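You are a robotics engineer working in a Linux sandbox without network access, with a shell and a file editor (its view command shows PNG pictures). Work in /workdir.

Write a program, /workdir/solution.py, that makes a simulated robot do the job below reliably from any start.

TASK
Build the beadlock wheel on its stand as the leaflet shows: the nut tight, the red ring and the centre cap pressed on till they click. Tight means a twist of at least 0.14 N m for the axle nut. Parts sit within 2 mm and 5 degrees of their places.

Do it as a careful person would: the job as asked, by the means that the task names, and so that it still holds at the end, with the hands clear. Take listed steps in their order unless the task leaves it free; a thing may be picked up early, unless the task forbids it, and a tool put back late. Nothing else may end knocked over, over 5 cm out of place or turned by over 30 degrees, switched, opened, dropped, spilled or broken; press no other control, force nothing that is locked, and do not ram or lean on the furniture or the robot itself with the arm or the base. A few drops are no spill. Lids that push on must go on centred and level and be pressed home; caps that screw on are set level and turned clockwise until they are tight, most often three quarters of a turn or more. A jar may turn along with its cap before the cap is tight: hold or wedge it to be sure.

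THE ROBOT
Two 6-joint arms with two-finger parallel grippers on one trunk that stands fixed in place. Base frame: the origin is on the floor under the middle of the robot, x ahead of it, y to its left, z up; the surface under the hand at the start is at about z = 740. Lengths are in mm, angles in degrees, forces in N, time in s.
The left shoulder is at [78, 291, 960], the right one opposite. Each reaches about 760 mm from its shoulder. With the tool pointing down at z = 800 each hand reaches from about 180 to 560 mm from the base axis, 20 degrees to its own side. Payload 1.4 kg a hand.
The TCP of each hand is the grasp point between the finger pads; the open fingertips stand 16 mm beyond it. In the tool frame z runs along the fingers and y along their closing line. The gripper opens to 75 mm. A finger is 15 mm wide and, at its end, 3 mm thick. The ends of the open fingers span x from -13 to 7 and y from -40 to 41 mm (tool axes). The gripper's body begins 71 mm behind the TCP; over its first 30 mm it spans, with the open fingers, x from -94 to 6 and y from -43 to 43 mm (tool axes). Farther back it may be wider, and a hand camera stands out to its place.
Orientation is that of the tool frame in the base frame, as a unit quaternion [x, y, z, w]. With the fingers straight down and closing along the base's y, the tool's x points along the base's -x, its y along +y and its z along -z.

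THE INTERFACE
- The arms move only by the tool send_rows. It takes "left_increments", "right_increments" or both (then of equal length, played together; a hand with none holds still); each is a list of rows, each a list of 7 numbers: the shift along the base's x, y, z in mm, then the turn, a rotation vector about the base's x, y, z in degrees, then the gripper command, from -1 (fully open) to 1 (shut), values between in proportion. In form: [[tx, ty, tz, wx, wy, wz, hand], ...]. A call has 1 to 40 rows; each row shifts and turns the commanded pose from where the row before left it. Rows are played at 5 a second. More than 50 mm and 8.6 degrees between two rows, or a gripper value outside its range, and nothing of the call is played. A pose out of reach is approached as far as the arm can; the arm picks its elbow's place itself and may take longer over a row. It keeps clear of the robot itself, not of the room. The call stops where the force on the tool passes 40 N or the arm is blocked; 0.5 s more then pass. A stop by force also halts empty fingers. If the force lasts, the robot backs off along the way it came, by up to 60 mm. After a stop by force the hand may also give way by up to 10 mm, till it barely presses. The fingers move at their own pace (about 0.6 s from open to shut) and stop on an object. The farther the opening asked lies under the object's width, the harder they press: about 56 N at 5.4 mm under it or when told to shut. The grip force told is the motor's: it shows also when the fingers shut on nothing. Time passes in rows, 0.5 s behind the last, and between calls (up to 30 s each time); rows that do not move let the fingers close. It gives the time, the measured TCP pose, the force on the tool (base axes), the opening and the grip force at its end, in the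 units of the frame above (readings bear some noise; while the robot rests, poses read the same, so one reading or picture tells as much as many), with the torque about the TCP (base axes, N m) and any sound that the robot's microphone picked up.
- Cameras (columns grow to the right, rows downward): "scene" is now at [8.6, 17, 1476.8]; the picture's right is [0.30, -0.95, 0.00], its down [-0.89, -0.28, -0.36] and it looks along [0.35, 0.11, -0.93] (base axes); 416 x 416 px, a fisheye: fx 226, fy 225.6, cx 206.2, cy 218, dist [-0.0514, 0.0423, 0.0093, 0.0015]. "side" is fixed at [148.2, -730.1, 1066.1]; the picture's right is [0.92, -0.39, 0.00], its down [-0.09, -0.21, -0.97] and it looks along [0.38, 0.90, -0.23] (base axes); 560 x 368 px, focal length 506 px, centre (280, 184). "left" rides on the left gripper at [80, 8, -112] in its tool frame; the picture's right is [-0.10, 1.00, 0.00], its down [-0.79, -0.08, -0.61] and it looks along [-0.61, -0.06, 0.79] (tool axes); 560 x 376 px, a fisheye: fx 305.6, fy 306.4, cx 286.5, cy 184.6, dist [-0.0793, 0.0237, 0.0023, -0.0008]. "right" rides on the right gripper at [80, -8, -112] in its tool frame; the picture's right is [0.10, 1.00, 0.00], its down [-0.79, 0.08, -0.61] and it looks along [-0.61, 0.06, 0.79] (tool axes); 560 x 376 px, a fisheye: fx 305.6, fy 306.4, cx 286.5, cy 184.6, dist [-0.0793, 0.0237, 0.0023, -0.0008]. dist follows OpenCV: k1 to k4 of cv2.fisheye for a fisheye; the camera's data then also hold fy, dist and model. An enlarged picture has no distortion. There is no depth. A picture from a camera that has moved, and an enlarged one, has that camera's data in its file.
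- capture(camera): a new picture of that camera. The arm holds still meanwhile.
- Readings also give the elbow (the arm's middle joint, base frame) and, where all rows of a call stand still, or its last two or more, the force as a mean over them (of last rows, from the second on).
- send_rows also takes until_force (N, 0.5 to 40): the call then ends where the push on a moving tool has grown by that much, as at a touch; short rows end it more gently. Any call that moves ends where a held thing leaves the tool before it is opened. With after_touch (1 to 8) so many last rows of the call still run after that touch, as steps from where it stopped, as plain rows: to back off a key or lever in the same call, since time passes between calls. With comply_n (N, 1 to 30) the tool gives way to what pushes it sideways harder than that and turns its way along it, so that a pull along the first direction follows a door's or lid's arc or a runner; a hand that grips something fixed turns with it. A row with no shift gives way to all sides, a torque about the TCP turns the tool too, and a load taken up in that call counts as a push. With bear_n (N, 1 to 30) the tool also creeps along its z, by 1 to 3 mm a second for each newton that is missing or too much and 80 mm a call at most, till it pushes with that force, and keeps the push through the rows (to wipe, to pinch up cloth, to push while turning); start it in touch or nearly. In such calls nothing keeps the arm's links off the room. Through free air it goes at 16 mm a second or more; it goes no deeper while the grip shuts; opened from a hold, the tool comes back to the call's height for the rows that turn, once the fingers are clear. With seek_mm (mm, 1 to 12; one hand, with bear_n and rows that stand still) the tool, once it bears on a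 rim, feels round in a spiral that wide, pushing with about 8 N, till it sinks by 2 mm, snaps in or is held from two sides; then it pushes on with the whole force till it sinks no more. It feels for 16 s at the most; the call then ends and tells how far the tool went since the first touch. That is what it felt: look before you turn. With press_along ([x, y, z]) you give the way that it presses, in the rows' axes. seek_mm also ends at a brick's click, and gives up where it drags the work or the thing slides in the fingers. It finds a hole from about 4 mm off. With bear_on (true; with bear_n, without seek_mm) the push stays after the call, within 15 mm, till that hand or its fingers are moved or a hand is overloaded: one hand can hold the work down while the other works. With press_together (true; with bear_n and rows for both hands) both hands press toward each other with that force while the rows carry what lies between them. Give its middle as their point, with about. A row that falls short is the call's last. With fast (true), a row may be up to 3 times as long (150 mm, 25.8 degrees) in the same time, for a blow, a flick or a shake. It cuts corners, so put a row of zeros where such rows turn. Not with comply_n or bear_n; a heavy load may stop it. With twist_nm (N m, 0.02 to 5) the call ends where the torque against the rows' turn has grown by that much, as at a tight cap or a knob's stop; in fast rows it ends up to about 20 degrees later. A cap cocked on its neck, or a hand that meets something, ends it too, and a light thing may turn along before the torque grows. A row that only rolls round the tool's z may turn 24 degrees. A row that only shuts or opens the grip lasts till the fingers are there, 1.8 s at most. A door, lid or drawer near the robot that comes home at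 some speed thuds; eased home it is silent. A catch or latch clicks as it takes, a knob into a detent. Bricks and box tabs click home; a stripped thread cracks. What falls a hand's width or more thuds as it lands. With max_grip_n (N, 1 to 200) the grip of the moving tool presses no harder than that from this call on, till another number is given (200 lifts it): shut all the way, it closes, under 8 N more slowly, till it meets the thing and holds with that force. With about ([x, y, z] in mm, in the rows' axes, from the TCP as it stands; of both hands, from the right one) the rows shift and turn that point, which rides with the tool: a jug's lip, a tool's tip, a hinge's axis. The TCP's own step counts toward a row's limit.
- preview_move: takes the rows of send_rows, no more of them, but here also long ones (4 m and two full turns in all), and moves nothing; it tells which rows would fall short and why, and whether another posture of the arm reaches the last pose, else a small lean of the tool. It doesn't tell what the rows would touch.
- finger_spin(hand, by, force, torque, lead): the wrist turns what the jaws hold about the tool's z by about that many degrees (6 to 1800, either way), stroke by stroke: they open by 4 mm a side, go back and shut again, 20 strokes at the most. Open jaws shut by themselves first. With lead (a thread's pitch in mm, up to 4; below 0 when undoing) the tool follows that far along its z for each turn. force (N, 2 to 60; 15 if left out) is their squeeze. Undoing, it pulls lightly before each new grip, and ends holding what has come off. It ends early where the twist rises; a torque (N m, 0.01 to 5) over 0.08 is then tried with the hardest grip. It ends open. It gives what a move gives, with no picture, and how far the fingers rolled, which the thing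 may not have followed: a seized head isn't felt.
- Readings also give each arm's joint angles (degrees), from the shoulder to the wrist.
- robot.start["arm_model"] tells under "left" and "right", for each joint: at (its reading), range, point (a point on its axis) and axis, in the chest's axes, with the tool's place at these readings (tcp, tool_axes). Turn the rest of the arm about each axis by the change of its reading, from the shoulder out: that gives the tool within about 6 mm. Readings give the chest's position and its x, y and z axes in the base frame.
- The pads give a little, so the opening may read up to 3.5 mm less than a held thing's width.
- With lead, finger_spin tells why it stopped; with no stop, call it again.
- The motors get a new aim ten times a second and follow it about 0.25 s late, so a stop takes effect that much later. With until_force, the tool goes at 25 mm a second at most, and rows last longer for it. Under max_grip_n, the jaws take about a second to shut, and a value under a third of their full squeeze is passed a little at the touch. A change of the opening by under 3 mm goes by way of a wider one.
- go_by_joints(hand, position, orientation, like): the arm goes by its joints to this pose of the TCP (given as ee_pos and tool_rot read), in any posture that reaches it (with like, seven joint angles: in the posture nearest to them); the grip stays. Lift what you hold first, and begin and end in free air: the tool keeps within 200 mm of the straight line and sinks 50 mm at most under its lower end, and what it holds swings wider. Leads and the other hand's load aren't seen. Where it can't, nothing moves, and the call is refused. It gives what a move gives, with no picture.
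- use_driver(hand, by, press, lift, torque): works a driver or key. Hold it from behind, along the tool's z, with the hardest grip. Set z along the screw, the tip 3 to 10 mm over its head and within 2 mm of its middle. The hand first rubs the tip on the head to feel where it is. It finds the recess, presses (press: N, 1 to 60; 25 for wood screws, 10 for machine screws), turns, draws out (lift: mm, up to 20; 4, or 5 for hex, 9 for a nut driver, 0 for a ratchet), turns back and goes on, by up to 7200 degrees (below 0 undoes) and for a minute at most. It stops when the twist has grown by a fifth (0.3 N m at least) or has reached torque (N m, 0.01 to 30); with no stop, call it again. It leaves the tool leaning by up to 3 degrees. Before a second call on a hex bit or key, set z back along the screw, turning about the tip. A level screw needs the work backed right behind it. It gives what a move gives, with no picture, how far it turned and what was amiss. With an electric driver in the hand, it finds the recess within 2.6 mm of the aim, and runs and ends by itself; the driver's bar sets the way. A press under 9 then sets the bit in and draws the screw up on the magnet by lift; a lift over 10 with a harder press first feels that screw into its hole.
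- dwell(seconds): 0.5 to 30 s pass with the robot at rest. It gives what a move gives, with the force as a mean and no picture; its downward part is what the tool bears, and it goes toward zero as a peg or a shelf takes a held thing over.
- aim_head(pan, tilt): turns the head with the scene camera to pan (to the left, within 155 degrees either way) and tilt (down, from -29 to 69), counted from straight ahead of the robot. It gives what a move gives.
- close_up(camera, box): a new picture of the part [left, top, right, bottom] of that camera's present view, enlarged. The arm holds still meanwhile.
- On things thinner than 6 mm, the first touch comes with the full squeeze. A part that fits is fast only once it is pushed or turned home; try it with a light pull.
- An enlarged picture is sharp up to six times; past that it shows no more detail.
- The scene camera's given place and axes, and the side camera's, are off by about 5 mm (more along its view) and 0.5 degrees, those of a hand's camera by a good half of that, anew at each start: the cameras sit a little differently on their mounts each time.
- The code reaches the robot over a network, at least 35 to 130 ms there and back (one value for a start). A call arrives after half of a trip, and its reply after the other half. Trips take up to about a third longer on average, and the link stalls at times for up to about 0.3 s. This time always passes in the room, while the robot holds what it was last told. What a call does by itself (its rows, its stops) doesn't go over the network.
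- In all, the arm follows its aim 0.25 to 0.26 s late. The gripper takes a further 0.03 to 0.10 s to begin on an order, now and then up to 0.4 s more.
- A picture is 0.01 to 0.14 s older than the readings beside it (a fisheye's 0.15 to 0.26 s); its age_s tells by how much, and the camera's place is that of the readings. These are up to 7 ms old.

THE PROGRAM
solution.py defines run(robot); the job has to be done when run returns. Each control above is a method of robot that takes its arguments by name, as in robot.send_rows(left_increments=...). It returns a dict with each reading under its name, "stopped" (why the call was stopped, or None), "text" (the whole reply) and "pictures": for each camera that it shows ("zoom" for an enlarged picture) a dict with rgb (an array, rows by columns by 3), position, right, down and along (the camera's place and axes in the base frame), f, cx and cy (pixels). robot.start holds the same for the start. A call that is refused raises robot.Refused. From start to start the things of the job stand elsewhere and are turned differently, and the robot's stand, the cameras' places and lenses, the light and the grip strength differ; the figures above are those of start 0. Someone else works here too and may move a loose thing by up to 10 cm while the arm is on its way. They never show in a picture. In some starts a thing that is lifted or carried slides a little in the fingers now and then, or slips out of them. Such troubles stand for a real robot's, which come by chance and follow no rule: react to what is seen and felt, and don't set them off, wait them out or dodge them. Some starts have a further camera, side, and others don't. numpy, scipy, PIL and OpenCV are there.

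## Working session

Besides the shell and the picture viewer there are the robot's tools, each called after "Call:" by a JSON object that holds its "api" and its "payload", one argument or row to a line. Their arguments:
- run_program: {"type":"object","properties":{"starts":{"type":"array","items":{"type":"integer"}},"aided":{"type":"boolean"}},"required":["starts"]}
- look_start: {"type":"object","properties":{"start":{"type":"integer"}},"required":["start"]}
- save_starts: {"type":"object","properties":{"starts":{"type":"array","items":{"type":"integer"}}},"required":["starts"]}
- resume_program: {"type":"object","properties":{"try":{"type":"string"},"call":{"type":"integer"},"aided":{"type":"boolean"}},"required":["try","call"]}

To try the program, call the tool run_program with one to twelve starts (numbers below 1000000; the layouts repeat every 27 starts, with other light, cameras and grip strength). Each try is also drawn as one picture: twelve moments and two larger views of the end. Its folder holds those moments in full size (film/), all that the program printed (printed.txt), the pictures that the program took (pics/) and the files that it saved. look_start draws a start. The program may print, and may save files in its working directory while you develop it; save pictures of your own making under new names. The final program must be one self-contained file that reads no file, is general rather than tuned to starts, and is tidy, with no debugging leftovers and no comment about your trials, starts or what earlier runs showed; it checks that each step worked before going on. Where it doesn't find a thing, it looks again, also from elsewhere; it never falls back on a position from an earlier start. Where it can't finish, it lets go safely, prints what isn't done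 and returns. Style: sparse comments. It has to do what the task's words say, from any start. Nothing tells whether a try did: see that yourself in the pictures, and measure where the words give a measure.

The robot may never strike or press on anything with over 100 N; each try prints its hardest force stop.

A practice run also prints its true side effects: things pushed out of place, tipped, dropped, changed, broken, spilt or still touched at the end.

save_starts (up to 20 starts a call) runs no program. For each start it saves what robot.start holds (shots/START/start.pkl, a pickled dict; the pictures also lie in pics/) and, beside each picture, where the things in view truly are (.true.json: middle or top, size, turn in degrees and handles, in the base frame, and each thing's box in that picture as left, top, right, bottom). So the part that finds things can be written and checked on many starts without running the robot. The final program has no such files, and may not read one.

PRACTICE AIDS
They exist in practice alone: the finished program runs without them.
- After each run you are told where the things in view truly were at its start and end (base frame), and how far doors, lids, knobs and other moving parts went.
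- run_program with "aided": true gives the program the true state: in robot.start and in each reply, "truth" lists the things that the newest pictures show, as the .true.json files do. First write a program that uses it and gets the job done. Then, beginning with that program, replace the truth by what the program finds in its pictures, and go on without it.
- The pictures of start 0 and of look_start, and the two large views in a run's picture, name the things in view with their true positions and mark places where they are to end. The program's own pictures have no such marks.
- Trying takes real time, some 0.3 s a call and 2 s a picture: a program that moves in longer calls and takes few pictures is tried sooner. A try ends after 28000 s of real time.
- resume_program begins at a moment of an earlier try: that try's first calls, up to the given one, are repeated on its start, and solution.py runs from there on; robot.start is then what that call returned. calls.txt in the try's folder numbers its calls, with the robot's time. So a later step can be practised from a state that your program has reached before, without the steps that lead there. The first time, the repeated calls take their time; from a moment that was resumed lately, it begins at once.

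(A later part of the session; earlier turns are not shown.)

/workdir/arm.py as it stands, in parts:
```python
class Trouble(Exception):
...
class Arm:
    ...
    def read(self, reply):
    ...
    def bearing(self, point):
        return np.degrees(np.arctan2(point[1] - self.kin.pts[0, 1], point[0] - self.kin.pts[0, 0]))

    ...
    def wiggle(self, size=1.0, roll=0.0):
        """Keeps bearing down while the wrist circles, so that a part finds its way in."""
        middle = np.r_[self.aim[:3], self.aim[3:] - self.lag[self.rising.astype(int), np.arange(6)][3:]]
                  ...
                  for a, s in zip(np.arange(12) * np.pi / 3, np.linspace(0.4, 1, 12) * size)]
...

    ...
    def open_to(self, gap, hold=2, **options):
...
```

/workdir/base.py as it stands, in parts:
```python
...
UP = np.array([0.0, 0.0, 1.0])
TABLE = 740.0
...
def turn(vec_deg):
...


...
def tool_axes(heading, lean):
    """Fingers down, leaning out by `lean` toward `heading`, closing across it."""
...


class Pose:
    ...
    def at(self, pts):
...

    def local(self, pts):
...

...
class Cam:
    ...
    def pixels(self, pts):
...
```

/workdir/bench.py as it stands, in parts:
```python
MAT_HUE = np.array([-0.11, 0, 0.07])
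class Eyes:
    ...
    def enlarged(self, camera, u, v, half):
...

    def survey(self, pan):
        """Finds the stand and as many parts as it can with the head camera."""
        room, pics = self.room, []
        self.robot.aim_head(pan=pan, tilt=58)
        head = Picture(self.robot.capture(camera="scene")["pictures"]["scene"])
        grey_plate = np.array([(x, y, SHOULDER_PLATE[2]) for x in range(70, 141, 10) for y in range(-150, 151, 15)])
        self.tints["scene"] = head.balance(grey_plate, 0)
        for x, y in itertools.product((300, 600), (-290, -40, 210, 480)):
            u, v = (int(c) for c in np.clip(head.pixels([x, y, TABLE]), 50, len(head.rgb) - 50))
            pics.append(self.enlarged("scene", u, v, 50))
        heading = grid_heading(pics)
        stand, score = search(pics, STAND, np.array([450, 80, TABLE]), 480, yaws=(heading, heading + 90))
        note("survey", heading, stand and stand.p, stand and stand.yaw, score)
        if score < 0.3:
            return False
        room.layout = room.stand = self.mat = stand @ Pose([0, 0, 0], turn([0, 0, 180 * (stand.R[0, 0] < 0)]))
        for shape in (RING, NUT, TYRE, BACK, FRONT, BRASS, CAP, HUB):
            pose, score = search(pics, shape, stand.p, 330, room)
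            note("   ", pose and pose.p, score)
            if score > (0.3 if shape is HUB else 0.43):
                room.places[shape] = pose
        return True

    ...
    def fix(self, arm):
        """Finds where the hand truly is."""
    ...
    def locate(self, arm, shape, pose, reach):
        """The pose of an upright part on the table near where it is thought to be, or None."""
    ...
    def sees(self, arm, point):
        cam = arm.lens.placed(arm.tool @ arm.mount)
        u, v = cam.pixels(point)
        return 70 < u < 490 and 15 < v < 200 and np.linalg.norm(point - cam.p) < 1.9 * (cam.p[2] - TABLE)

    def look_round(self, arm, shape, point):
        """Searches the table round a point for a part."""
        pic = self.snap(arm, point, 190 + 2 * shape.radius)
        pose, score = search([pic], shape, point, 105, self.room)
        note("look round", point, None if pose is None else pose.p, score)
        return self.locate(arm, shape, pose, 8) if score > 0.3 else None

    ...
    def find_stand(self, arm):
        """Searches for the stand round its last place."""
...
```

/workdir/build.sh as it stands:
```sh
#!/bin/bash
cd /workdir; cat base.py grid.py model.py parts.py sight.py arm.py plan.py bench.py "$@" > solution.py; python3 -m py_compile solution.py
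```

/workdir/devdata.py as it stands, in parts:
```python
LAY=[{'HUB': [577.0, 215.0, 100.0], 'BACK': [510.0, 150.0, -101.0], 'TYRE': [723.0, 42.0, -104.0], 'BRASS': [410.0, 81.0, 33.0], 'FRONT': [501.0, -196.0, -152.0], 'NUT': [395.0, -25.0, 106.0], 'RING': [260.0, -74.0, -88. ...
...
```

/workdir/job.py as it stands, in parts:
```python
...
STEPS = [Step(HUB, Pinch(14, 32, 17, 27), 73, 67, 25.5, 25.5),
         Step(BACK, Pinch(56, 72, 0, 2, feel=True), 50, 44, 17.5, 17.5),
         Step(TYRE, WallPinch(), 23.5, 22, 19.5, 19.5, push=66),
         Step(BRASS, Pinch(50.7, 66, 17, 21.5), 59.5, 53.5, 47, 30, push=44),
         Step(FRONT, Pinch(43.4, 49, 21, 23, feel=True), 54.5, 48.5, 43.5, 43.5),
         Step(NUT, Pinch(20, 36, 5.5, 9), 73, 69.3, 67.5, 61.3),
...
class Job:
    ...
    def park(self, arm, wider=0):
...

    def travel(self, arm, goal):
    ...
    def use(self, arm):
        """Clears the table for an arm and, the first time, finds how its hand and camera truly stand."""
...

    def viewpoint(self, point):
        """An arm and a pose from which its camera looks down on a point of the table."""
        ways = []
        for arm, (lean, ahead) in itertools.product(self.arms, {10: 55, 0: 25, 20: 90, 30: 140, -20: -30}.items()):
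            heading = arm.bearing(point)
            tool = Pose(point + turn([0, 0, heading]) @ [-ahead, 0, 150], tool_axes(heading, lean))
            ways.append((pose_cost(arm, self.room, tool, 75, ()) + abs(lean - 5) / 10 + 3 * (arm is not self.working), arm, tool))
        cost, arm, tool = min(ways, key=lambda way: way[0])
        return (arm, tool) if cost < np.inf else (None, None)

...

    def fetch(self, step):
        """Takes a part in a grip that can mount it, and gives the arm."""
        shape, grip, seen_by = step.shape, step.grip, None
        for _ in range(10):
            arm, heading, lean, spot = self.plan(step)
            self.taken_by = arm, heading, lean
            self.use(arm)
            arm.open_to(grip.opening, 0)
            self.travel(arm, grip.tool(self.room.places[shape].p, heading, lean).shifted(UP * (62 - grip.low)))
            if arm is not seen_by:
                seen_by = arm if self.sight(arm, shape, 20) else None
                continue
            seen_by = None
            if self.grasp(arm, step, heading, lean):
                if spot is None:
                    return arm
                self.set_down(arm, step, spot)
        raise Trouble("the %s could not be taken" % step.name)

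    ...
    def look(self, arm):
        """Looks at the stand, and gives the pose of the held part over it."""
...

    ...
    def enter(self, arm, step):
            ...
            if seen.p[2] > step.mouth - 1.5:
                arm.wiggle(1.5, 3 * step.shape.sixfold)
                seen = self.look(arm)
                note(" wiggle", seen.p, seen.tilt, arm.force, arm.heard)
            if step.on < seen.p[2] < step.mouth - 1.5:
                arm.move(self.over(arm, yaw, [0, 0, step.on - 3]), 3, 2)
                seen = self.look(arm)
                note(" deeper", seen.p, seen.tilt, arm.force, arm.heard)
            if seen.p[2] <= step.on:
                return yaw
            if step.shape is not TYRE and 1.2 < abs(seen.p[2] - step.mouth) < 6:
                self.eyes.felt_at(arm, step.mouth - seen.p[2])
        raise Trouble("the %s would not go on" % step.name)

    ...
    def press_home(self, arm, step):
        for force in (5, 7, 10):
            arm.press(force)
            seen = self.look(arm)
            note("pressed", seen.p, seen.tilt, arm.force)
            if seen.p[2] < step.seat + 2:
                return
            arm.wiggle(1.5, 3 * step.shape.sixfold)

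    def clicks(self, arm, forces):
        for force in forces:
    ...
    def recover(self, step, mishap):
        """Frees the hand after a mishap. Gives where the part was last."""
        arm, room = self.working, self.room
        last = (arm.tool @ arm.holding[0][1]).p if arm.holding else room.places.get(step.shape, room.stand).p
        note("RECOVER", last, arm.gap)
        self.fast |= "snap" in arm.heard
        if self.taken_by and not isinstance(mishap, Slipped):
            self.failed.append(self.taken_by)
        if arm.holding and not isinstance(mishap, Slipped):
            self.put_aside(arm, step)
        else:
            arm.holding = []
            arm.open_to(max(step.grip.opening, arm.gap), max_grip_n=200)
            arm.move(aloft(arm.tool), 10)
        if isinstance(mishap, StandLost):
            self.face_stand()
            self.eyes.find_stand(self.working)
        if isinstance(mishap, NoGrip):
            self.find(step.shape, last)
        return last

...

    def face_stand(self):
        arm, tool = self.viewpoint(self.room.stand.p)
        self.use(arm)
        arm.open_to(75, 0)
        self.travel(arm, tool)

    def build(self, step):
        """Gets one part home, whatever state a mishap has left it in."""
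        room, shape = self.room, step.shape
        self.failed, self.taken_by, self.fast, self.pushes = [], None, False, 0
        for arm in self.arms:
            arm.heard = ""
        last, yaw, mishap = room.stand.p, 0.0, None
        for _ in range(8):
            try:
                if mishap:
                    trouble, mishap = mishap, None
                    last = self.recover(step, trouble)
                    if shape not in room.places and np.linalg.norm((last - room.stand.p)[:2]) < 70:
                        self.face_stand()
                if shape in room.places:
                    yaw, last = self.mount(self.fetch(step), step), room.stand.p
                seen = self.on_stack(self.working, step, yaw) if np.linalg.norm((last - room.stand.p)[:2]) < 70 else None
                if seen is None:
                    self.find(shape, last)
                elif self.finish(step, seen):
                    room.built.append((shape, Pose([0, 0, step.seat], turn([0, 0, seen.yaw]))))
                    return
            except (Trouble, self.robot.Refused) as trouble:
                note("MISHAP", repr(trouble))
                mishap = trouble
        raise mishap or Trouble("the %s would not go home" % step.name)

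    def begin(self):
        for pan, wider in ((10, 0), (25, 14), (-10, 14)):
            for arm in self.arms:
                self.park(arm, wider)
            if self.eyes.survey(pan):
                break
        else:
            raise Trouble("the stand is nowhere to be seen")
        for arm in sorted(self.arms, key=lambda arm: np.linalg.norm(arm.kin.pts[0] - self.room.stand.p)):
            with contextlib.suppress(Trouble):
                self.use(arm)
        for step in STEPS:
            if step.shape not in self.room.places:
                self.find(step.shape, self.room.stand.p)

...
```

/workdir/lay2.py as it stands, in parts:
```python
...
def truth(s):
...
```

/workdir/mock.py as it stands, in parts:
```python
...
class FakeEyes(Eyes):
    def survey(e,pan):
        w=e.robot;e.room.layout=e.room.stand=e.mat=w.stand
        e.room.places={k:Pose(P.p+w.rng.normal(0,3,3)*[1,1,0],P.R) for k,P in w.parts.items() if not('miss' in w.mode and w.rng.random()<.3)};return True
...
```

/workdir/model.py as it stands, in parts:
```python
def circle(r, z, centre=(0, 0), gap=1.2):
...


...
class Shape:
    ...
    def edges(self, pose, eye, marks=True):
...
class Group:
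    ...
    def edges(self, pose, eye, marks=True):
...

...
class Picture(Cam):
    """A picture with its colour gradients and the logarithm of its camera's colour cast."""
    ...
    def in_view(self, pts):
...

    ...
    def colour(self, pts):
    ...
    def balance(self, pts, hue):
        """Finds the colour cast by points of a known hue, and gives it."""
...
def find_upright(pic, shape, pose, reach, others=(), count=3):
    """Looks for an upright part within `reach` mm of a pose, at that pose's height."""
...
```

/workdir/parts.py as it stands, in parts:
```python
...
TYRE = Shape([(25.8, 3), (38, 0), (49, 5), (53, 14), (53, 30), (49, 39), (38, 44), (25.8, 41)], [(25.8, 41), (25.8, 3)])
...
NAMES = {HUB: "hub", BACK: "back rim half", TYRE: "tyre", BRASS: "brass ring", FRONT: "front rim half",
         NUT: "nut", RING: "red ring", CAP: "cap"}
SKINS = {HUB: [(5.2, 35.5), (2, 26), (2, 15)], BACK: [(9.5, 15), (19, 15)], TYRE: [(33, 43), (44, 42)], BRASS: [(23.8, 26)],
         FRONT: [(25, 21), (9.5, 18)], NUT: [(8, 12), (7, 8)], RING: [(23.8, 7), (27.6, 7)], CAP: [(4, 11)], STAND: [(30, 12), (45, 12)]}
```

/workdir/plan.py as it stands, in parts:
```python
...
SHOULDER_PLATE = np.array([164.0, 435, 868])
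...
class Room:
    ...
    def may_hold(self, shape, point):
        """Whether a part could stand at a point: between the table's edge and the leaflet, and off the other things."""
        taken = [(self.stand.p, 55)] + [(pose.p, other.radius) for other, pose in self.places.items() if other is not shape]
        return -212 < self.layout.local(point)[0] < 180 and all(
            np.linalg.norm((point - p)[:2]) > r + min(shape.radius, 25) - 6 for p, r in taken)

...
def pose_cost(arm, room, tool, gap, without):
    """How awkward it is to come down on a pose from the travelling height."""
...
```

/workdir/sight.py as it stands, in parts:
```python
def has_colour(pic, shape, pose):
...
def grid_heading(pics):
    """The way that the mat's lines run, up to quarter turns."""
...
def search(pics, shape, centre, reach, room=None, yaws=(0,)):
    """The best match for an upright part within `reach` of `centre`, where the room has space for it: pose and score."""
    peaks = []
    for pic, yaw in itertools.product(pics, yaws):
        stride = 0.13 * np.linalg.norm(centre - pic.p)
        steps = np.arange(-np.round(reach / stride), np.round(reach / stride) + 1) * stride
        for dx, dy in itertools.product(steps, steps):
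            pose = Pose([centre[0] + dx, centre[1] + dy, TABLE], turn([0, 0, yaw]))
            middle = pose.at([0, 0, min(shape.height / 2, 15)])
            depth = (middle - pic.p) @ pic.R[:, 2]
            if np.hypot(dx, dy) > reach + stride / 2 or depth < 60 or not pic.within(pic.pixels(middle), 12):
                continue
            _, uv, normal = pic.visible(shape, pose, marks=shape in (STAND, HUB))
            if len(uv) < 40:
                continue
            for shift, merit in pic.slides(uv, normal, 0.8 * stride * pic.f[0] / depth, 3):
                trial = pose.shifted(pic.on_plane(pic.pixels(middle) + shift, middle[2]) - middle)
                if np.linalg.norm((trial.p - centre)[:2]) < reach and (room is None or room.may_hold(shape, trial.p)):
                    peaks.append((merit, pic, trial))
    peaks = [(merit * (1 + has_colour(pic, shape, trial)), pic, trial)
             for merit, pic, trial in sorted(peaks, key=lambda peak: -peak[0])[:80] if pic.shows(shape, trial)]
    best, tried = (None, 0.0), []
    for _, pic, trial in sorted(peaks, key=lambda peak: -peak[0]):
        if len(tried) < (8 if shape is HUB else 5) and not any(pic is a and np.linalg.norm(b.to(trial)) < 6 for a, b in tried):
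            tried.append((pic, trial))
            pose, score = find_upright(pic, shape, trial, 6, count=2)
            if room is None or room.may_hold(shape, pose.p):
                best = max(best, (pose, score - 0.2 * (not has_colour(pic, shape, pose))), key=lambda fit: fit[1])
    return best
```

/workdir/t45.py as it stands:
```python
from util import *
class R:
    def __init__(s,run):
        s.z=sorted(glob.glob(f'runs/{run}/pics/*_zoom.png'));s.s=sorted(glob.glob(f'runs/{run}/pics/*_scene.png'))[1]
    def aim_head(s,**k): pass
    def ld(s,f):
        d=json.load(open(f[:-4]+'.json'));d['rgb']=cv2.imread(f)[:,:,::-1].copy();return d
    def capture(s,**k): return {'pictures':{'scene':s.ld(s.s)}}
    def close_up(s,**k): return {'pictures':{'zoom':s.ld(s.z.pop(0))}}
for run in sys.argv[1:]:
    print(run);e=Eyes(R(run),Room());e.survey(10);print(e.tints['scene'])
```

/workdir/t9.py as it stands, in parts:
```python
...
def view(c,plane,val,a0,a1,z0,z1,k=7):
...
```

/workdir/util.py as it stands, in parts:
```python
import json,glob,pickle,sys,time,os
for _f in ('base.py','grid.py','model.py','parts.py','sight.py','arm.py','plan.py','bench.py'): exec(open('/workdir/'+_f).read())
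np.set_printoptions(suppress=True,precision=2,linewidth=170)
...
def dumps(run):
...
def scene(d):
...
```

```bash
cd /workdir; for d in runs/04[1245]_*; do echo "$d: $(awk '/===== tyre/{f=1} /===== brass/{f=0} f' $d/log.txt | grep -E '^ (try|wiggle|deeper)|^pressed' | tr -d '[]' | awk '{printf "%s%.1f(%.0f) ", substr($1,1,1),$4,$8}')"; done; for d in runs/04[45]_*; do echo "$d: $(awk '/=====/{if(n)printf "%s:%d ",n,c; n=$2;c=0} /^ try/{c++}' $d/log.txt)"; done
```

```text
runs/041_start108: t19.1(3) p19.1(6) 
runs/041_start109: t19.6(2) p19.5(7) 
runs/041_start110: t21.3(3) p18.5(6) 
runs/041_start111: t19.7(2) p19.5(7) 
runs/041_start112: t19.3(2) p19.2(7) 
runs/041_start114: t22.1(3) w21.8(3) p21.1(7) 
runs/041_start115: t18.8(2) p18.4(5) 
runs/041_start119: t22.2(3) w19.4(2) p19.3(5) 
runs/041_start122: t24.7(4) w24.1(4) t24.7(5) w24.5(4) t23.6(5) w23.8(4) t23.0(4) w23.1(3) t23.3(3) w23.3(4) t19.6(2) p19.6(7) 
runs/041_start124: t22.0(4) w19.8(4) p19.6(7) 
runs/041_start127: t22.3(4) w20.6(3) p17.8(6) 
runs/041_start129: t19.2(3) p18.9(5) 
runs/042_start137: t18.9(3) p19.2(5) 
runs/042_start138: t20.4(4) p19.6(7) 
runs/042_start140: t19.3(3) p19.2(6) 
runs/042_start143: 
runs/042_start145: t18.8(3) p18.6(6) 
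runs/042_start149: t24.1(4) w23.4(4) t20.1(4) p20.1(7) 
runs/042_start152: 
runs/042_start153: t20.1(4) p20.0(7) 
runs/042_start156: t23.1(2) w23.0(5) t22.1(4) w21.7(4) p19.2(7) 
runs/042_start159: t19.7(2) p19.5(6) 
runs/042_start164: t19.8(4) p19.2(6) 
runs/042_start165: t23.3(4) w23.1(4) t23.7(4) w23.5(5) t23.2(4) w22.9(5) t23.2(4) w22.9(6) t25.0(4) w24.5(5) t23.6(4) w23.3(5) t24.9(6) w24.7(5) t22.4(4) w23.7(4) t22.4(4) w22.1(3) t19.4(3) p19.4(5) 
runs/044_start143: t23.9(5) w23.8(4) t25.7(4) w25.2(4) t25.5(5) w25.3(4) t24.1(4) w23.9(4) t24.6(5) w24.5(4) t24.3(5) w24.2(4) t25.6(4) w25.5(4) t20.4(2) p20.3(6) 
runs/044_start152: t21.6(4) p18.7(6) 
runs/044_start170: t22.2(4) w19.8(4) p19.8(7) 
runs/044_start179: t21.6(4) p19.4(4) 
runs/044_start180: t19.8(2) p19.7(7) 
runs/044_start184: t22.5(5) w20.3(5) p19.9(7) 
runs/044_start187: t22.6(3) w19.1(2) p18.9(5) 
runs/044_start194: t19.3(2) p18.6(6) 
runs/044_start5004: t22.3(3) w20.1(2) p20.0(6) 
runs/044_start5005: t22.6(3) w20.0(2) p19.9(6) 
runs/044_start5007: t23.2(4) w23.0(3) t23.1(2) w22.8(2) t23.1(3) w22.9(3) t19.7(2) p19.6(7) 
runs/044_start5019: t22.7(4) w20.2(3) p20.1(6) 
runs/045_start200: t19.6(2) p19.5(7) 
runs/045_start201: t19.4(2) p19.2(6) 
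runs/045_start202: t22.6(4) w22.5(4) t20.1(2) p19.9(6) 
runs/045_start203: t23.5(5) w23.4(5) t23.1(4) w23.0(4) t24.9(4) w24.7(4) t23.4(3) w23.2(5) t25.5(5) w25.4(4) t24.4(4) w24.3(6) t26.3(5) w25.4(5) t23.6(3) w22.7(4) t22.2(4) w19.9(5) p19.8(8) 
runs/045_start204: 
runs/045_start205: t21.9(2) p17.8(6) 
runs/045_start206: 
runs/045_start207: t19.6(2) p19.6(6) 
runs/045_start208: t22.5(4) w22.4(4) t22.1(4) w22.0(3) p21.8(6) p19.4(8) 
runs/045_start209: t18.5(2) p18.3(6) 
runs/045_start210: t23.7(5) w23.7(5) t24.0(3) w23.7(5) t25.3(4) w24.6(4) t22.2(3) w19.8(3) p20.0(7) 
runs/045_start211: t23.6(6) w23.1(4) t22.0(5) w23.0(4) t22.8(4) w23.6(4) t22.6(4) w22.4(3) t22.0(3) w21.5(3) p19.7(6) 
runs/044_start143: hub:1 back:1 tyre:8 brass:1 front:1 nut:1 red:0 cap:1 
runs/044_start152: hub:1 back:1 tyre:1 brass:1 front:1 nut:1 red:1 cap:1 
runs/044_start170: hub:1 back:1 tyre:1 brass:1 front:1 nut:1 red:0 cap:1 
runs/044_start179: hub:1 back:1 tyre:1 brass:1 front:1 nut:1 
runs/044_start180: hub:1 back:1 tyre:1 brass:1 front:1 nut:1 red:0 cap:1 
runs/044_start184: hub:1 back:1 tyre:1 brass:1 front:1 nut:1 red:0 cap:1 
runs/044_start187: hub:1 back:1 tyre:1 brass:1 front:1 nut:1 red:1 cap:1 
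runs/044_start194: hub:4 back:1 tyre:1 brass:1 front:3 nut:1 red:0 cap:1 
runs/044_start5004: hub:1 back:2 tyre:1 brass:1 front:1 nut:2 red:0 cap:1 
runs/044_start5005: hub:1 back:1 tyre:1 brass:1 front:1 nut:1 red:0 cap:1 
runs/044_start5007: hub:1 back:1 tyre:4 brass:1 front:1 nut:1 red:1 cap:1 
runs/044_start5019: hub:1 back:1 tyre:1 brass:1 front:1 nut:1 red:0 cap:1 
runs/045_start200: hub:1 back:1 tyre:1 brass:1 front:1 nut:1 red:0 cap:1 
runs/045_start201: hub:1 back:1 tyre:1 brass:1 front:1 nut:1 red:0 cap:1 
runs/045_start202: hub:1 back:1 tyre:2 brass:1 front:1 nut:1 red:0 cap:1 
runs/045_start203: hub:1 back:1 tyre:9 brass:1 front:1 nut:1 red:0 cap:1 
runs/045_start204: 
runs/045_start205: hub:1 back:1 tyre:1 brass:1 front:1 nut:1 red:0 cap:1 
runs/045_start206: 
runs/045_start207: hub:1 back:1 tyre:1 brass:1 front:1 nut:1 red:1 cap:1 
runs/045_start208: hub:1 back:1 tyre:2 brass:1 front:1 nut:1 red:1 cap:1 
runs/045_start209: hub:1 back:1 tyre:1 brass:1 front:1 nut:1 red:0 cap:1 
runs/045_start210: hub:1 back:1 tyre:4 brass:1 front:1 nut:1 red:1 cap:1 
runs/045_start211: hub:1 back:1 tyre:5 brass:1 front:1 nut:1 red:0 cap:1 
```

```bash
cd /workdir; cp job.py job_045.txt; cp bench.py bench_045.txt
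for d in runs/04[45]_*; do awk '/=====/{n=$2} /   locate/ && /False/ && $(NF-1)>0.3 {printf "%s ", n}' $d/log.txt; done; echo
python3 - <<'E'
s=open('job.py').read()
old=s[s.index("    def viewpoint(self"):s.index("    def fetch(self")]
new='''    def view(self, point):
        """Brings a hand's camera over a point of the table. Gives the arm, or None if neither gets there."""
        ways = []
        for arm, (lean, ahead) in itertools.product(self.arms, {10: 55, 0: 25, 20: 90, 30: 140, -20: -30}.items()):
            heading = arm.bearing(point)
            tool = Pose(point + turn([0, 0, heading]) @ [-ahead, 0, 150], tool_axes(heading, lean))
            ways.append((pose_cost(arm, self.room, tool, 75, ()) + abs(lean - 5) / 10 + 3 * (arm is not self.working), arm, tool))
        cost, arm, tool = min(ways, key=lambda way: way[0])
        if cost == np.inf:
            return None
        self.use(arm)
        arm.open_to(75, 0)
        self.travel(arm, tool)
        self.eyes.fix(arm)
        return arm

    def scan(self, shape, near, thorough):
        """Searches the table for a part, nearest places first; if thorough, each place from a viewpoint of its own."""
        grid = self.room.layout.at([(x, y, 0) for x in (-170, -40, 90) for y in range(-260, 261, 130)])
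        points = [near * [1, 1, 0] + TABLE * UP] + sorted(grid, key=lambda point: np.linalg.norm(point - near))
        unseen = set(range(len(points)))
        for i, point in enumerate(points):
            arm = self.view(point) if thorough or i in unseen else None
            if arm is None:
                continue
            for j in [i] + [j for j in sorted(unseen - {i}) if self.eyes.sees(arm, points[j])]:
                unseen.discard(j)
                place = self.eyes.look_round(arm, shape, points[j])
                if place is not None:
                    self.room.places[shape] = place
                    return True
        return False

    def find(self, shape, near):
        """Finds a part with the hand cameras. Before a second search, checks that no other part was mistaken for it."""
        places = self.room.places
        places.pop(shape, None)
        if self.scan(shape, near, False):
            return
        for other, place in list(places.items()):
            arm = self.view(place.p)
            if arm is None or self.eyes.locate(arm, other, place, 20) is None:
                del places[other]
        if not self.scan(shape, near, True):
            raise Trouble("the %s is nowhere to be seen" % NAMES[shape])

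'''
s=s.replace(old,new)
old=s[s.index("    def face_stand(self"):s.index("    def build(self")]
s=s.replace(old,"")
s=s.replace("            self.face_stand()\n            self.eyes.find_stand(self.working)\n","            self.view(room.stand.p)\n            self.eyes.find_stand(self.working)\n")
s=s.replace("                        self.face_stand()\n","                        self.view(room.stand.p)\n")
old=s[s.index("    def begin(self"):s.index("        for arm in sorted(self.arms, key=lambda arm: np.linalg.norm(arm.kin.pts[0] - self.room.stand.p)):")]
new='''    def begin(self):
        """Surveys the table with the hands in two places, since they hide some of it, and finds the rest from close by."""
        pics = self.eyes.head_views(10)
        for pan, wider in ((10, 0), (25, 14), (-10, 14)):
            for arm in self.arms:
                self.park(arm, wider)
            pics += self.eyes.head_views(pan)
            if self.eyes.survey(pics):
                break
        else:
            raise Trouble("the stand is nowhere to be seen")
'''
s=s.replace(old,new)
s=s.replace("        for step in STEPS:\n            if step.shape not in self.room.places:","        for step in STEPS * 2:\n            if step.shape not in self.room.places:")
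s=s.replace('''            if seen.p[2] <= step.on:
                return yaw
''','''            if step.on < seen.p[2] < step.mouth + 0.7 and step.shape is TYRE:
                seen = self.press_home(arm, step)
            if seen.p[2] <= step.on:
                return yaw
''')
s=s.replace('''            if seen.p[2] < step.seat + 2:
                return
            arm.wiggle(1.5, 3 * step.shape.sixfold)
''','''            if seen.p[2] < step.seat + 2:
                return seen
            arm.wiggle(1.5, 3 * step.shape.sixfold)
        return self.look(arm)
''')
open('job.py','w').write(s)

s=open('bench.py').read()
old=s[s.index("    def survey(self"):s.index("        heading = grid_heading(pics)")]
new='''    def head_views(self, pan):
        """Enlarged pictures from the head that together cover the table."""
        self.robot.aim_head(pan=pan, tilt=58)
        head = Picture(self.robot.capture(camera="scene")["pictures"]["scene"])
        grey_plate = np.array([(x, y, SHOULDER_PLATE[2]) for x in range(70, 141, 10) for y in range(-150, 151, 15)])
        self.tints["scene"] = head.balance(grey_plate, 0)
        middles = head.pixels(list(itertools.product((300, 600), (-290, -40, 210, 480), [TABLE])))
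        return [self.enlarged("scene", int(u), int(v), 50) for u, v in np.clip(middles, 50, len(head.rgb) - 50)]

    def survey(self, pics):
        """Finds the stand and as many parts as it can in the head's pictures."""
        room = self.room
'''
s=s.replace(old,new)
s=s.replace("15 < v < 200","15 < v < 160").replace("search([pic], shape, point, 105, self.room)","search([pic], shape, point, 135, self.room)")
open('bench.py','w').write(s)
s=open('sight.py').read()
s=s.replace("score - 0.2 * (not has_colour(pic, shape, pose))","score * (1 + has_colour(pic, shape, pose)) / 2")
open('sight.py','w').write(s)
s=open('mock.py').read()
s=s.replace("    def survey(e,pan):","    def head_views(e,pan): return []\n    def survey(e,pan):")
open('mock.py','w').write(s)
s=open('t45.py').read()
s=s.replace("e.survey(10)","e.survey(e.head_views(10))")
open('t45.py','w').write(s)
E
grep -n "face_stand\|viewpoint" job.py; time python3 t45.py 045_start204 045_start206
```

```text
nut cap nut cap cap cap nut cap cap cap cap cap 
120:        """Searches the table for a part, nearest places first; if thorough, each place from a viewpoint of its own."""
045_start204
survey -44.25 [419.4  -32.29 740.  ] -44.9 0.55
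    [ 366.04 -207.09  740.  ] 0.4
    [301.62 -84.   740.  ] 0.71
    [581.61  56.66 740.  ] 0.65
    [358.88  92.02 740.  ] 0.6
    [ 359.36 -202.54  740.  ] 0.67
    [260.39  60.43 740.  ] 0.79
    [468.07 145.32 740.  ] 0.78
    [499.79 194.28 740.  ] 0.45
[ 0.02  0.   -0.02]
045_start206
survey 0.25 [369.68 415.21 740.  ] 0.6 0.36
    [307.46 152.48 740.  ] 0.8
    [254.31 279.21 740.  ] 0.66
    [547.81 268.43 740.  ] 0.37
    [209.48 578.77 740.  ] 0.68
    [400.91 279.92 740.  ] 0.55
    [216.09 434.76 740.  ] 0.67
    [286.44 225.23 740.  ] 0.77
    [545.76 573.95 740.  ] 0.31
[ 0.04 -0.01 -0.03]
real	0m11.929s
user	0m11.994s
sys	0m0.136s
```

```bash
cd /workdir; cat > t50.py <<'E'
from util import *
import collections
R=collections.defaultdict(list)
for run in sorted(glob.glob('runs/045_*')):
    r=os.path.basename(run);D=dumps(r);T={}
    for side in ('left','right'):
        d=[d for d in D if d['side']==side][1]
        pic,room,eyes,a=scene(d)
        T[side]=pic.balance(room.stand.at([(x, y, 0) for x in range(-120, 61, 10) for y in range(-120, 121, 10) if max(-x, abs(y)) > 75]),MAT_HUE)
    for d in D[::2]:
        if d['holding']: continue
        pic,room,eyes,a=scene(d);pic.tint=T[d['side']]
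        for sh,P in room.places.items():
            if pic.in_view(sh.edges(P,pic.p)[0])[1].mean()>.95 and np.linalg.norm(P.p-pic.p)<1.9*(pic.p[2]-TABLE):
                pose,sc=find_upright(pic,sh,P,10,count=2)
                if sc<.3: R[NAMES[sh]].append((sc,-1,0,0,0,r,d['file']));continue
                own = pic.colour(pose.at(np.vstack([circle(r_, z, gap=6)[:, :3] for r_, z in SKINS[sh]])))
                ground = pic.colour(pose.at(circle(max(sh.radius + 12, 32), 0, gap=6)[:, :3]))
                if own is None or ground is None: R[NAMES[sh]].append((sc,2,0,0,0,r,d['file']));continue
                R[NAMES[sh]].append((sc,int(has_colour(pic,sh,pose)),own[0]-own[1],own[2]-own[1],own.mean()-ground.mean(),r,d['file']))
for k,v in R.items():
    A=np.array([x[:5] for x in v]);ok=A[(A[:,1]==0)|(A[:,1]==1)]
    print(k,len(A),'low',(A[:,1]==-1).sum(),'none',(A[:,1]==2).sum(),'fail',(A[:,1]==0).sum());print(np.percentile(ok[:,[0,2,3,4]],[0,5,50,95,100],axis=0).T)
    for x in v:
        if x[1]==0: print('   ',np.array(x[:5]),x[6][-28:])
E
time python3 t50.py
```

```text
nut 84 low 8 none 1 fail 1
[[ 0.31  0.51  0.65  0.73  0.78]
 [-1.11 -1.03 -0.9  -0.74 -0.3 ]
 [ 0.09  0.43  0.68  0.75  0.77]
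 [-1.29 -1.17 -0.94 -0.49  0.24]]
    [ 0.31  0.   -0.3   0.09 -1.24] s/045_start208/pics/286_zoom
back rim half 50 low 2 none 0 fail 0
[[ 0.38  0.45  0.73  0.79  0.84]
 [-0.07 -0.07  0.02  0.07  0.09]
 [-0.09 -0.02  0.04  0.11  0.11]
 [-1.85 -1.8  -1.54 -0.86 -0.42]]
cap 85 low 3 none 3 fail 0
[[ 0.41  0.52  0.7   0.78  0.9 ]
 [-0.07 -0.05 -0.    0.03  0.07]
 [-0.19 -0.18 -0.02  0.04  0.08]
 [-1.61 -1.44 -1.21 -0.93 -0.47]]
red ring 42 low 2 none 0 fail 5
[[ 0.39  0.41  0.71  0.87  0.91]
 [-0.03 -0.01  1.49  1.84  2.01]
 [-0.18 -0.17  0.1   0.26  0.27]
 [-1.39 -1.28 -0.76  0.07  0.13]]
    [ 0.44  0.   -0.03 -0.16  0.03] s/045_start204/pics/025_zoom
    [ 0.39  0.   -0.03 -0.16  0.  ] s/045_start204/pics/032_zoom
    [ 0.42  0.   -0.01 -0.18  0.13] s/045_start204/pics/039_zoom
    [ 0.4   0.   -0.01 -0.17  0.07] s/045_start204/pics/043_zoom
    [ 0.42  0.   -0.01 -0.17  0.09] s/045_start204/pics/045_zoom
tyre 59 low 6 none 0 fail 0
[[ 0.3   0.34  0.52  0.62  0.66]
 [-0.11 -0.08 -0.04 -0.    0.01]
 [-0.16 -0.06  0.03  0.08  0.13]
 [-1.11 -1.08 -0.93 -0.64 -0.55]]
hub 49 low 5 none 0 fail 0
[[ 0.34  0.35  0.52  0.63  0.68]
 [-0.13 -0.13 -0.09  0.04  0.08]
 [-0.14 -0.1   0.05  0.1   0.1 ]
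 [-0.33 -0.3  -0.14  0.18  0.38]]
brass ring 61 low 0 none 0 fail 0
[[ 0.49  0.52  0.69  0.8   0.83]
 [ 0.07  0.14  0.22  0.25  0.26]
 [-1.18 -1.03 -0.85 -0.6  -0.49]
 [-0.54 -0.44 -0.18  0.28  0.32]]
front rim half 42 low 2 none 0 fail 0
[[ 0.4   0.47  0.63  0.74  0.75]
 [-0.07 -0.05 -0.    0.04  0.05]
 [-0.04 -0.04 -0.01  0.03  0.06]
 [-0.2  -0.11  0.11  0.51  0.53]]
real	0m36.269s
user	0m34.927s
sys	0m0.453s
```

```bash
cd /workdir; for s in 152 179; do grep -E "survey|look round|   locate|=====|MISHAP" runs/044_start$s/log.txt | head -32 | cut -c1-100; done; cat lay2.py; python3 - <<'E'
from util import *
from devdata import LAY
for s in range(27):
    x,y,a=LAY[s]['STAND'];S=Pose([x,y,TABLE],turn([0,0,a+90]))
    L={k:S.local([v[0],v[1],TABLE])[:2].round() for k,v in LAY[s].items() if k!='STAND'}
    t=truth(s);lf=S.local(t['wheel leaflet']['centre'])[:2].round() if 'wheel leaflet' in t else None
    print(s,lf,{k:v.tolist() for k,v in L.items() if v[0]>60})
E
```

```text
survey -0.25 [365.01 413.84 740.  ] 0.16 0.35
look round [364.91 414.52 740.  ] [435.51 385.57 740.  ] 0.14
look round [325.01 413.73 740.  ] [388.59 492.47 740.  ] 0.11
look round [455.01 414.09 740.  ] [435.57 386.2  740.  ] 0.14
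look round [324.64 543.73 740.  ] [363.97 578.39 740.  ] 0.27
look round [325.37 283.73 740.  ] [388.52 347.2  740.  ] 0.08
look round [454.64 544.09 740.  ] [365.01 580.81 740.  ] 0.25
look round [455.37 284.09 740.  ] [530.8  252.96 740.  ] 0.19
look round [195.01 413.36 740.  ] [180.23 446.04 740.  ] 0.17
look round [194.64 543.36 740.  ] [177.82 607.61 740.  ] 0.17
look round [195.37 283.36 740.  ] [167.97 296.24 740.  ] 0.11
look round [324.28 673.73 740.  ] [221.21 676.71 740.  ] 0.27
look round [454.28 674.09 740.  ] [476.07 647.34 740.  ] 0.47
   locate [476.3  647.24 740.  ] 65.8 0.48 True
look round [364.91 414.52 740.  ] [388.05 512.15 740.  ] 0.12
look round [325.01 413.73 740.  ] None 0.0
look round [455.01 414.09 740.  ] [542.89 455.04 740.  ] 0.05
look round [324.64 543.73 740.  ] [367.07 519.84 740.  ] 0.16
look round [325.37 283.73 740.  ] None 0.0
look round [454.64 544.09 740.  ] [372.73 512.63 740.  ] 0.07
look round [455.37 284.09 740.  ] [541.71 250.26 740.  ] 0.39
   locate [545.91 249.19 740.  ] -0.0 0.31 True
===== hub 0.0 ('sim 108 real 367 cpu 77', {'send_rows': (16, 44), 'aim_head': (1, 1), 'capture': (1,
   locate [475.78 646.84 740.  ] 65.66 0.43 True
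   locate [476.58 647.32 740.  ] 65.37 0.4 True
   locate [476.29 647.32 740.  ] 65.77 0.4 True
===== back rim half 0.0 ('sim 168 real 520 cpu 93', {'send_rows': (37, 98), 'aim_head': (1, 1), 'cap
   locate [204.52 577.7  740.  ] 57.91 0.63 True
   locate [204.67 577.85 740.  ] 57.93 0.65 True
===== tyre 0.0 ('sim 226 real 660 cpu 111', {'send_rows': (59, 158), 'aim_head': (1, 1), 'capture': 
   locate [551.72 247.79 740.  ] 0.0 0.35 True
   locate [544.51 250.3  740.  ] 0.0 0.36 True
survey -0.5 [380.31 420.65 740.  ] 0.51 0.33
look round [378.7  422.21 740.  ] [449.21 379.35 740.  ] 0.1
look round [340.31 420.3  740.  ] [325.04 369.44 740.  ] 0.1
look round [470.31 421.44 740.  ] [468.48 379.38 740.  ] 0.11
look round [339.16 550.29 740.  ] [376.74 582.77 740.  ] 0.28
look round [341.46 290.3  740.  ] [325.57 368.64 740.  ] 0.1
look round [469.16 551.44 740.  ] [377.84 585.37 740.  ] 0.25
look round [471.45 291.45 740.  ] [559.57 238.65 740.  ] 0.22
look round [210.32 419.15 740.  ] [195.7  452.04 740.  ] 0.13
look round [209.17 549.15 740.  ] [195.67 451.93 740.  ] 0.13
look round [211.46 289.16 740.  ] [279.44 234.47 740.  ] 0.12
look round [338.02 680.29 740.  ] [234.61 683.02 740.  ] 0.24
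look round [468.01 681.43 740.  ] [489.91 654.83 740.  ] 0.46
   locate [489.93 654.79 740.  ] 6.06 0.47 True
look round [378.7  422.21 740.  ] [359.27 500.17 740.  ] 0.12
look round [340.31 420.3  740.  ] [356.1 500.2 740. ] 0.13
look round [470.31 421.44 740.  ] [548.14 405.99 740.  ] 0.05
look round [339.16 550.29 740.  ] [388.02 522.54 740.  ] 0.09
look round [341.46 290.3  740.  ] None 0.0
look round [469.16 551.44 740.  ] [557.51 518.25 740.  ] 0.05
look round [471.45 291.45 740.  ] [557.19 259.27 740.  ] 0.33
   locate [564.16 256.46 740.  ] -0.0 0.3 True
===== hub 0.0 ('sim 124 real 477 cpu 85', {'send_rows': (20, 51), 'aim_head': (1, 1), 'capture': (1,
   locate [490.25 654.64 740.  ] 7.65 0.47 True
   locate [490.3  654.97 740.  ] 8.15 0.41 True
   locate [490.66 655.37 740.  ] 8.44 0.41 True
===== back rim half 0.0 ('sim 199 real 642 cpu 102', {'send_rows': (46, 126), 'aim_head': (1, 1), 'c
   locate [218.95 583.79 740.  ] 58.45 0.56 True
   locate [219.12 583.77 740.  ] 58.79 0.58 True
===== tyre 0.0 ('sim 254 real 771 cpu 118', {'send_rows': (67, 182), 'aim_head': (1, 1), 'capture': 
   locate [567.54 255.63 740.  ] 0.0 0.31 True
   locate [561.05 258.11 740.  ] 0.0 0.33 True
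import json,pickle,glob,numpy as np
np.set_printoptions(suppress=True)
def truth(s):
    T={}
    for f in glob.glob(f'shots/{s%27}/pics/*.true.json'):
        for t in json.load(open(f))['things']: T[t['name']]=t
    return T
if __name__=='__main__':
  for s in range(27):
    T=truth(s)
    st=T['wheel stand'];a=np.radians(st['yaw']+90);R=np.array([[np.cos(a),np.sin(a)],[-np.sin(a),np.cos(a)]])
    o=f"{s:2d} "
    for n in ['hexagon hub','back rim half','crawler tyre','brass weight ring','front rim half','axle nut','beadlock ring','centre cap','wheel leaflet','printed bumper','door lever']:
        if n in T:
            v=R@(np.array(T[n]['centre'][:2])-st['centre'][:2]); o+=f"{n[:4]}({v[0]:.0f},{v[1]:.0f}) "
            if n=='wheel leaflet': o+=f"{T[n]['yaw']-st['yaw']:.0f} "
    print(o)
    print('     L',[int(np.hypot(T[n]['centre'][0]-60,T[n]['centre'][1]-300)) for n in ['wheel stand','hexagon hub','back rim half','crawler tyre','brass weight ring','front rim half','axle nut','beadlock ring','centre cap']],'R',[int(np.hypot(T[n]['centre'][0]-60,T[n]['centre'][1]+300)) for n in ['wheel stand','hexagon hub','back rim half','crawler tyre','brass weight ring','front rim half','axle nut','beadlock ring','centre cap']])
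0 [313. -75.] {'TYRE': [117.0, 176.0], 'FRONT': [128.0, -149.0]}
1 [309. -88.] {'TYRE': [74.0, 182.0], 'NUT': [116.0, 3.0], 'RING': [99.0, -175.0]}
2 [275. -55.] {'RING': [118.0, -63.0]}
3 None {'BACK': [70.0, -132.0]}
4 [291. -52.] {'TYRE': [117.0, 163.0], 'RING': [119.0, -64.0]}
5 None {'CAP': [105.0, 52.0]}
6 [303. -57.] {'HUB': [104.0, -67.0], 'TYRE': [94.0, 169.0], 'CAP': [110.0, -1.0]}
7 [323.   5.] {'HUB': [85.0, -79.0], 'TYRE': [82.0, 150.0], 'RING': [139.0, 10.0]}
8 None {'TYRE': [72.0, 161.0], 'NUT': [122.0, 54.0], 'RING': [67.0, -197.0]}
9 [ 293. -120.] {'HUB': [109.0, 68.0], 'BACK': [127.0, -102.0], 'TYRE': [78.0, 174.0], 'FRONT': [103.0, -193.0], 'NUT': [119.0, -6.0]}
10 None {'NUT': [91.0, 152.0], 'CAP': [104.0, -114.0]}
11 [300. -79.] {'BACK': [129.0, 16.0], 'TYRE': [112.0, 173.0], 'RING': [71.0, -163.0]}
12 None {'TYRE': [71.0, 165.0], 'CAP': [91.0, -86.0]}
13 [308. -96.] {'TYRE': [110.0, 180.0], 'BRASS': [116.0, 51.0], 'FRONT': [99.0, -124.0]}
14 [275.   2.] {'FRONT': [71.0, -141.0]}
15 [303. -51.] {'FRONT': [75.0, -163.0]}
16 [ 274. -113.] {}
17 None {'HUB': [113.0, 233.0]}
18 None {}
19 [301.   7.] {'TYRE': [76.0, 172.0], 'NUT': [98.0, -25.0], 'RING': [127.0, -217.0]}
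20 [260. -26.] {'NUT': [100.0, -52.0]}
21 [304. -38.] {'CAP': [104.0, -233.0]}
22 [318. -52.] {'HUB': [145.0, 70.0], 'TYRE': [129.0, 173.0], 'BRASS': [134.0, -18.0]}
23 [283.  21.] {'TYRE': [84.0, 175.0], 'NUT': [147.0, 55.0], 'CAP': [127.0, -132.0]}
24 [296. -16.] {'HUB': [120.0, 5.0], 'TYRE': [75.0, 185.0], 'FRONT': [82.0, -133.0], 'NUT': [137.0, 75.0], 'RING': [89.0, -240.0]}
25 [283. -35.] {'BACK': [114.0, 45.0], 'FRONT': [104.0, -173.0], 'NUT': [91.0, 150.0]}
26 [313.  -0.] {'HUB': [126.0, -71.0], 'BACK': [129.0, 62.0]}
```

```bash
cd /workdir; sed -i 's/-212 < self.layout.local(point)\[0\] < 180 and all(/-212 < self.layout.local(point)[0] < 195 - shape.radius and all(/' plan.py; grep -n "195 - shape" plan.py; ./build.sh dev.py job.py; (timeout 550 python3 mock.py move,slip,miss 17 8 15 22 > /tmp/m1 2>&1 &) ; timeout 550 python3 mock.py stuck 3 5; sleep 20; cat /tmp/m1
```

```text
72:        return -212 < self.layout.local(point)[0] < 195 - shape.radius and all(
The wheel is built.
3 8 nut 61.85 2 rows 2127 calls 350 pics 117 {} 16s
The wheel is built.
5 8 nut 61.75 2 rows 2383 calls 415 pics 123 {} 15s
      MISHAP Slipped('a part slipped out of the left hand')
      MISHAP Slipped('a part slipped out of the left hand')
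      MISHAP Slipped('a part slipped out of the left hand')
The wheel is built.
17 8 nut 61.78 2 rows 2005 calls 313 pics 138 {('hub', 'wall'): 0} 13s
      MISHAP NoGrip('neither arm can take the tyre')
      MISHAP Trouble('the tyre is nowhere to be seen')
      MISHAP Trouble('the tyre is nowhere to be seen')
      MISHAP Trouble('the tyre is nowhere to be seen')
      MISHAP Trouble('the tyre is nowhere to be seen')
      MISHAP Trouble('the tyre is nowhere to be seen')
      MISHAP Trouble('the tyre is nowhere to be seen')
      MISHAP Trouble('the tyre is nowhere to be seen')
Not done: tyre, brass ring, front rim half, nut, red ring, cap (the tyre is nowhere to be seen).
8 2 nut 67.50 0 rows 3607 calls 586 pics 608 {} 21s
```

```bash
cd /workdir; sleep 30; tail -12 /tmp/m1; python3 mock.py move,slip,miss,tell 8 | head
```

```text
      MISHAP NoGrip('neither arm can take the red ring')
      MISHAP NoGrip('neither arm can take the red ring')
      MISHAP NoGrip('neither arm can take the red ring')
      MISHAP NoGrip('neither arm can take the red ring')
      MISHAP NoGrip('neither arm can take the red ring')
      MISHAP NoGrip('neither arm can take the red ring')
      MISHAP NoGrip('neither arm can take the red ring')
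Not done: red ring, cap (neither arm can take the red ring).
15 6 nut 60.85 0 rows 1795 calls 293 pics 139 {} 72s
      MISHAP Slipped('a part slipped out of the right hand')
The wheel is built.
22 8 nut 60.28 2 rows 2033 calls 331 pics 126 {} 15s
      MISHAP hub [ 303.57 -208.02  740.  ] [ 239.04 -157.75  740.  ] [-183.   -244.84    0.  ]
      MISHAP back rim half [555.57  62.98 740.  ] [644.52  57.21 740.  ] [-48.28 193.87   0.  ]
      MISHAP tyre [706.57 -51.02 740.  ] [780.13  -6.67 740.  ] [ 92.78 244.6    0.  ]
      MISHAP NoGrip('neither arm can take the tyre')
      MISHAP Trouble('the tyre is nowhere to be seen')
      MISHAP Trouble('the tyre is nowhere to be seen')
      MISHAP Trouble('the tyre is nowhere to be seen')
      MISHAP Trouble('the tyre is nowhere to be seen')
      MISHAP Trouble('the tyre is nowhere to be seen')
      MISHAP Trouble('the tyre is nowhere to be seen')
```

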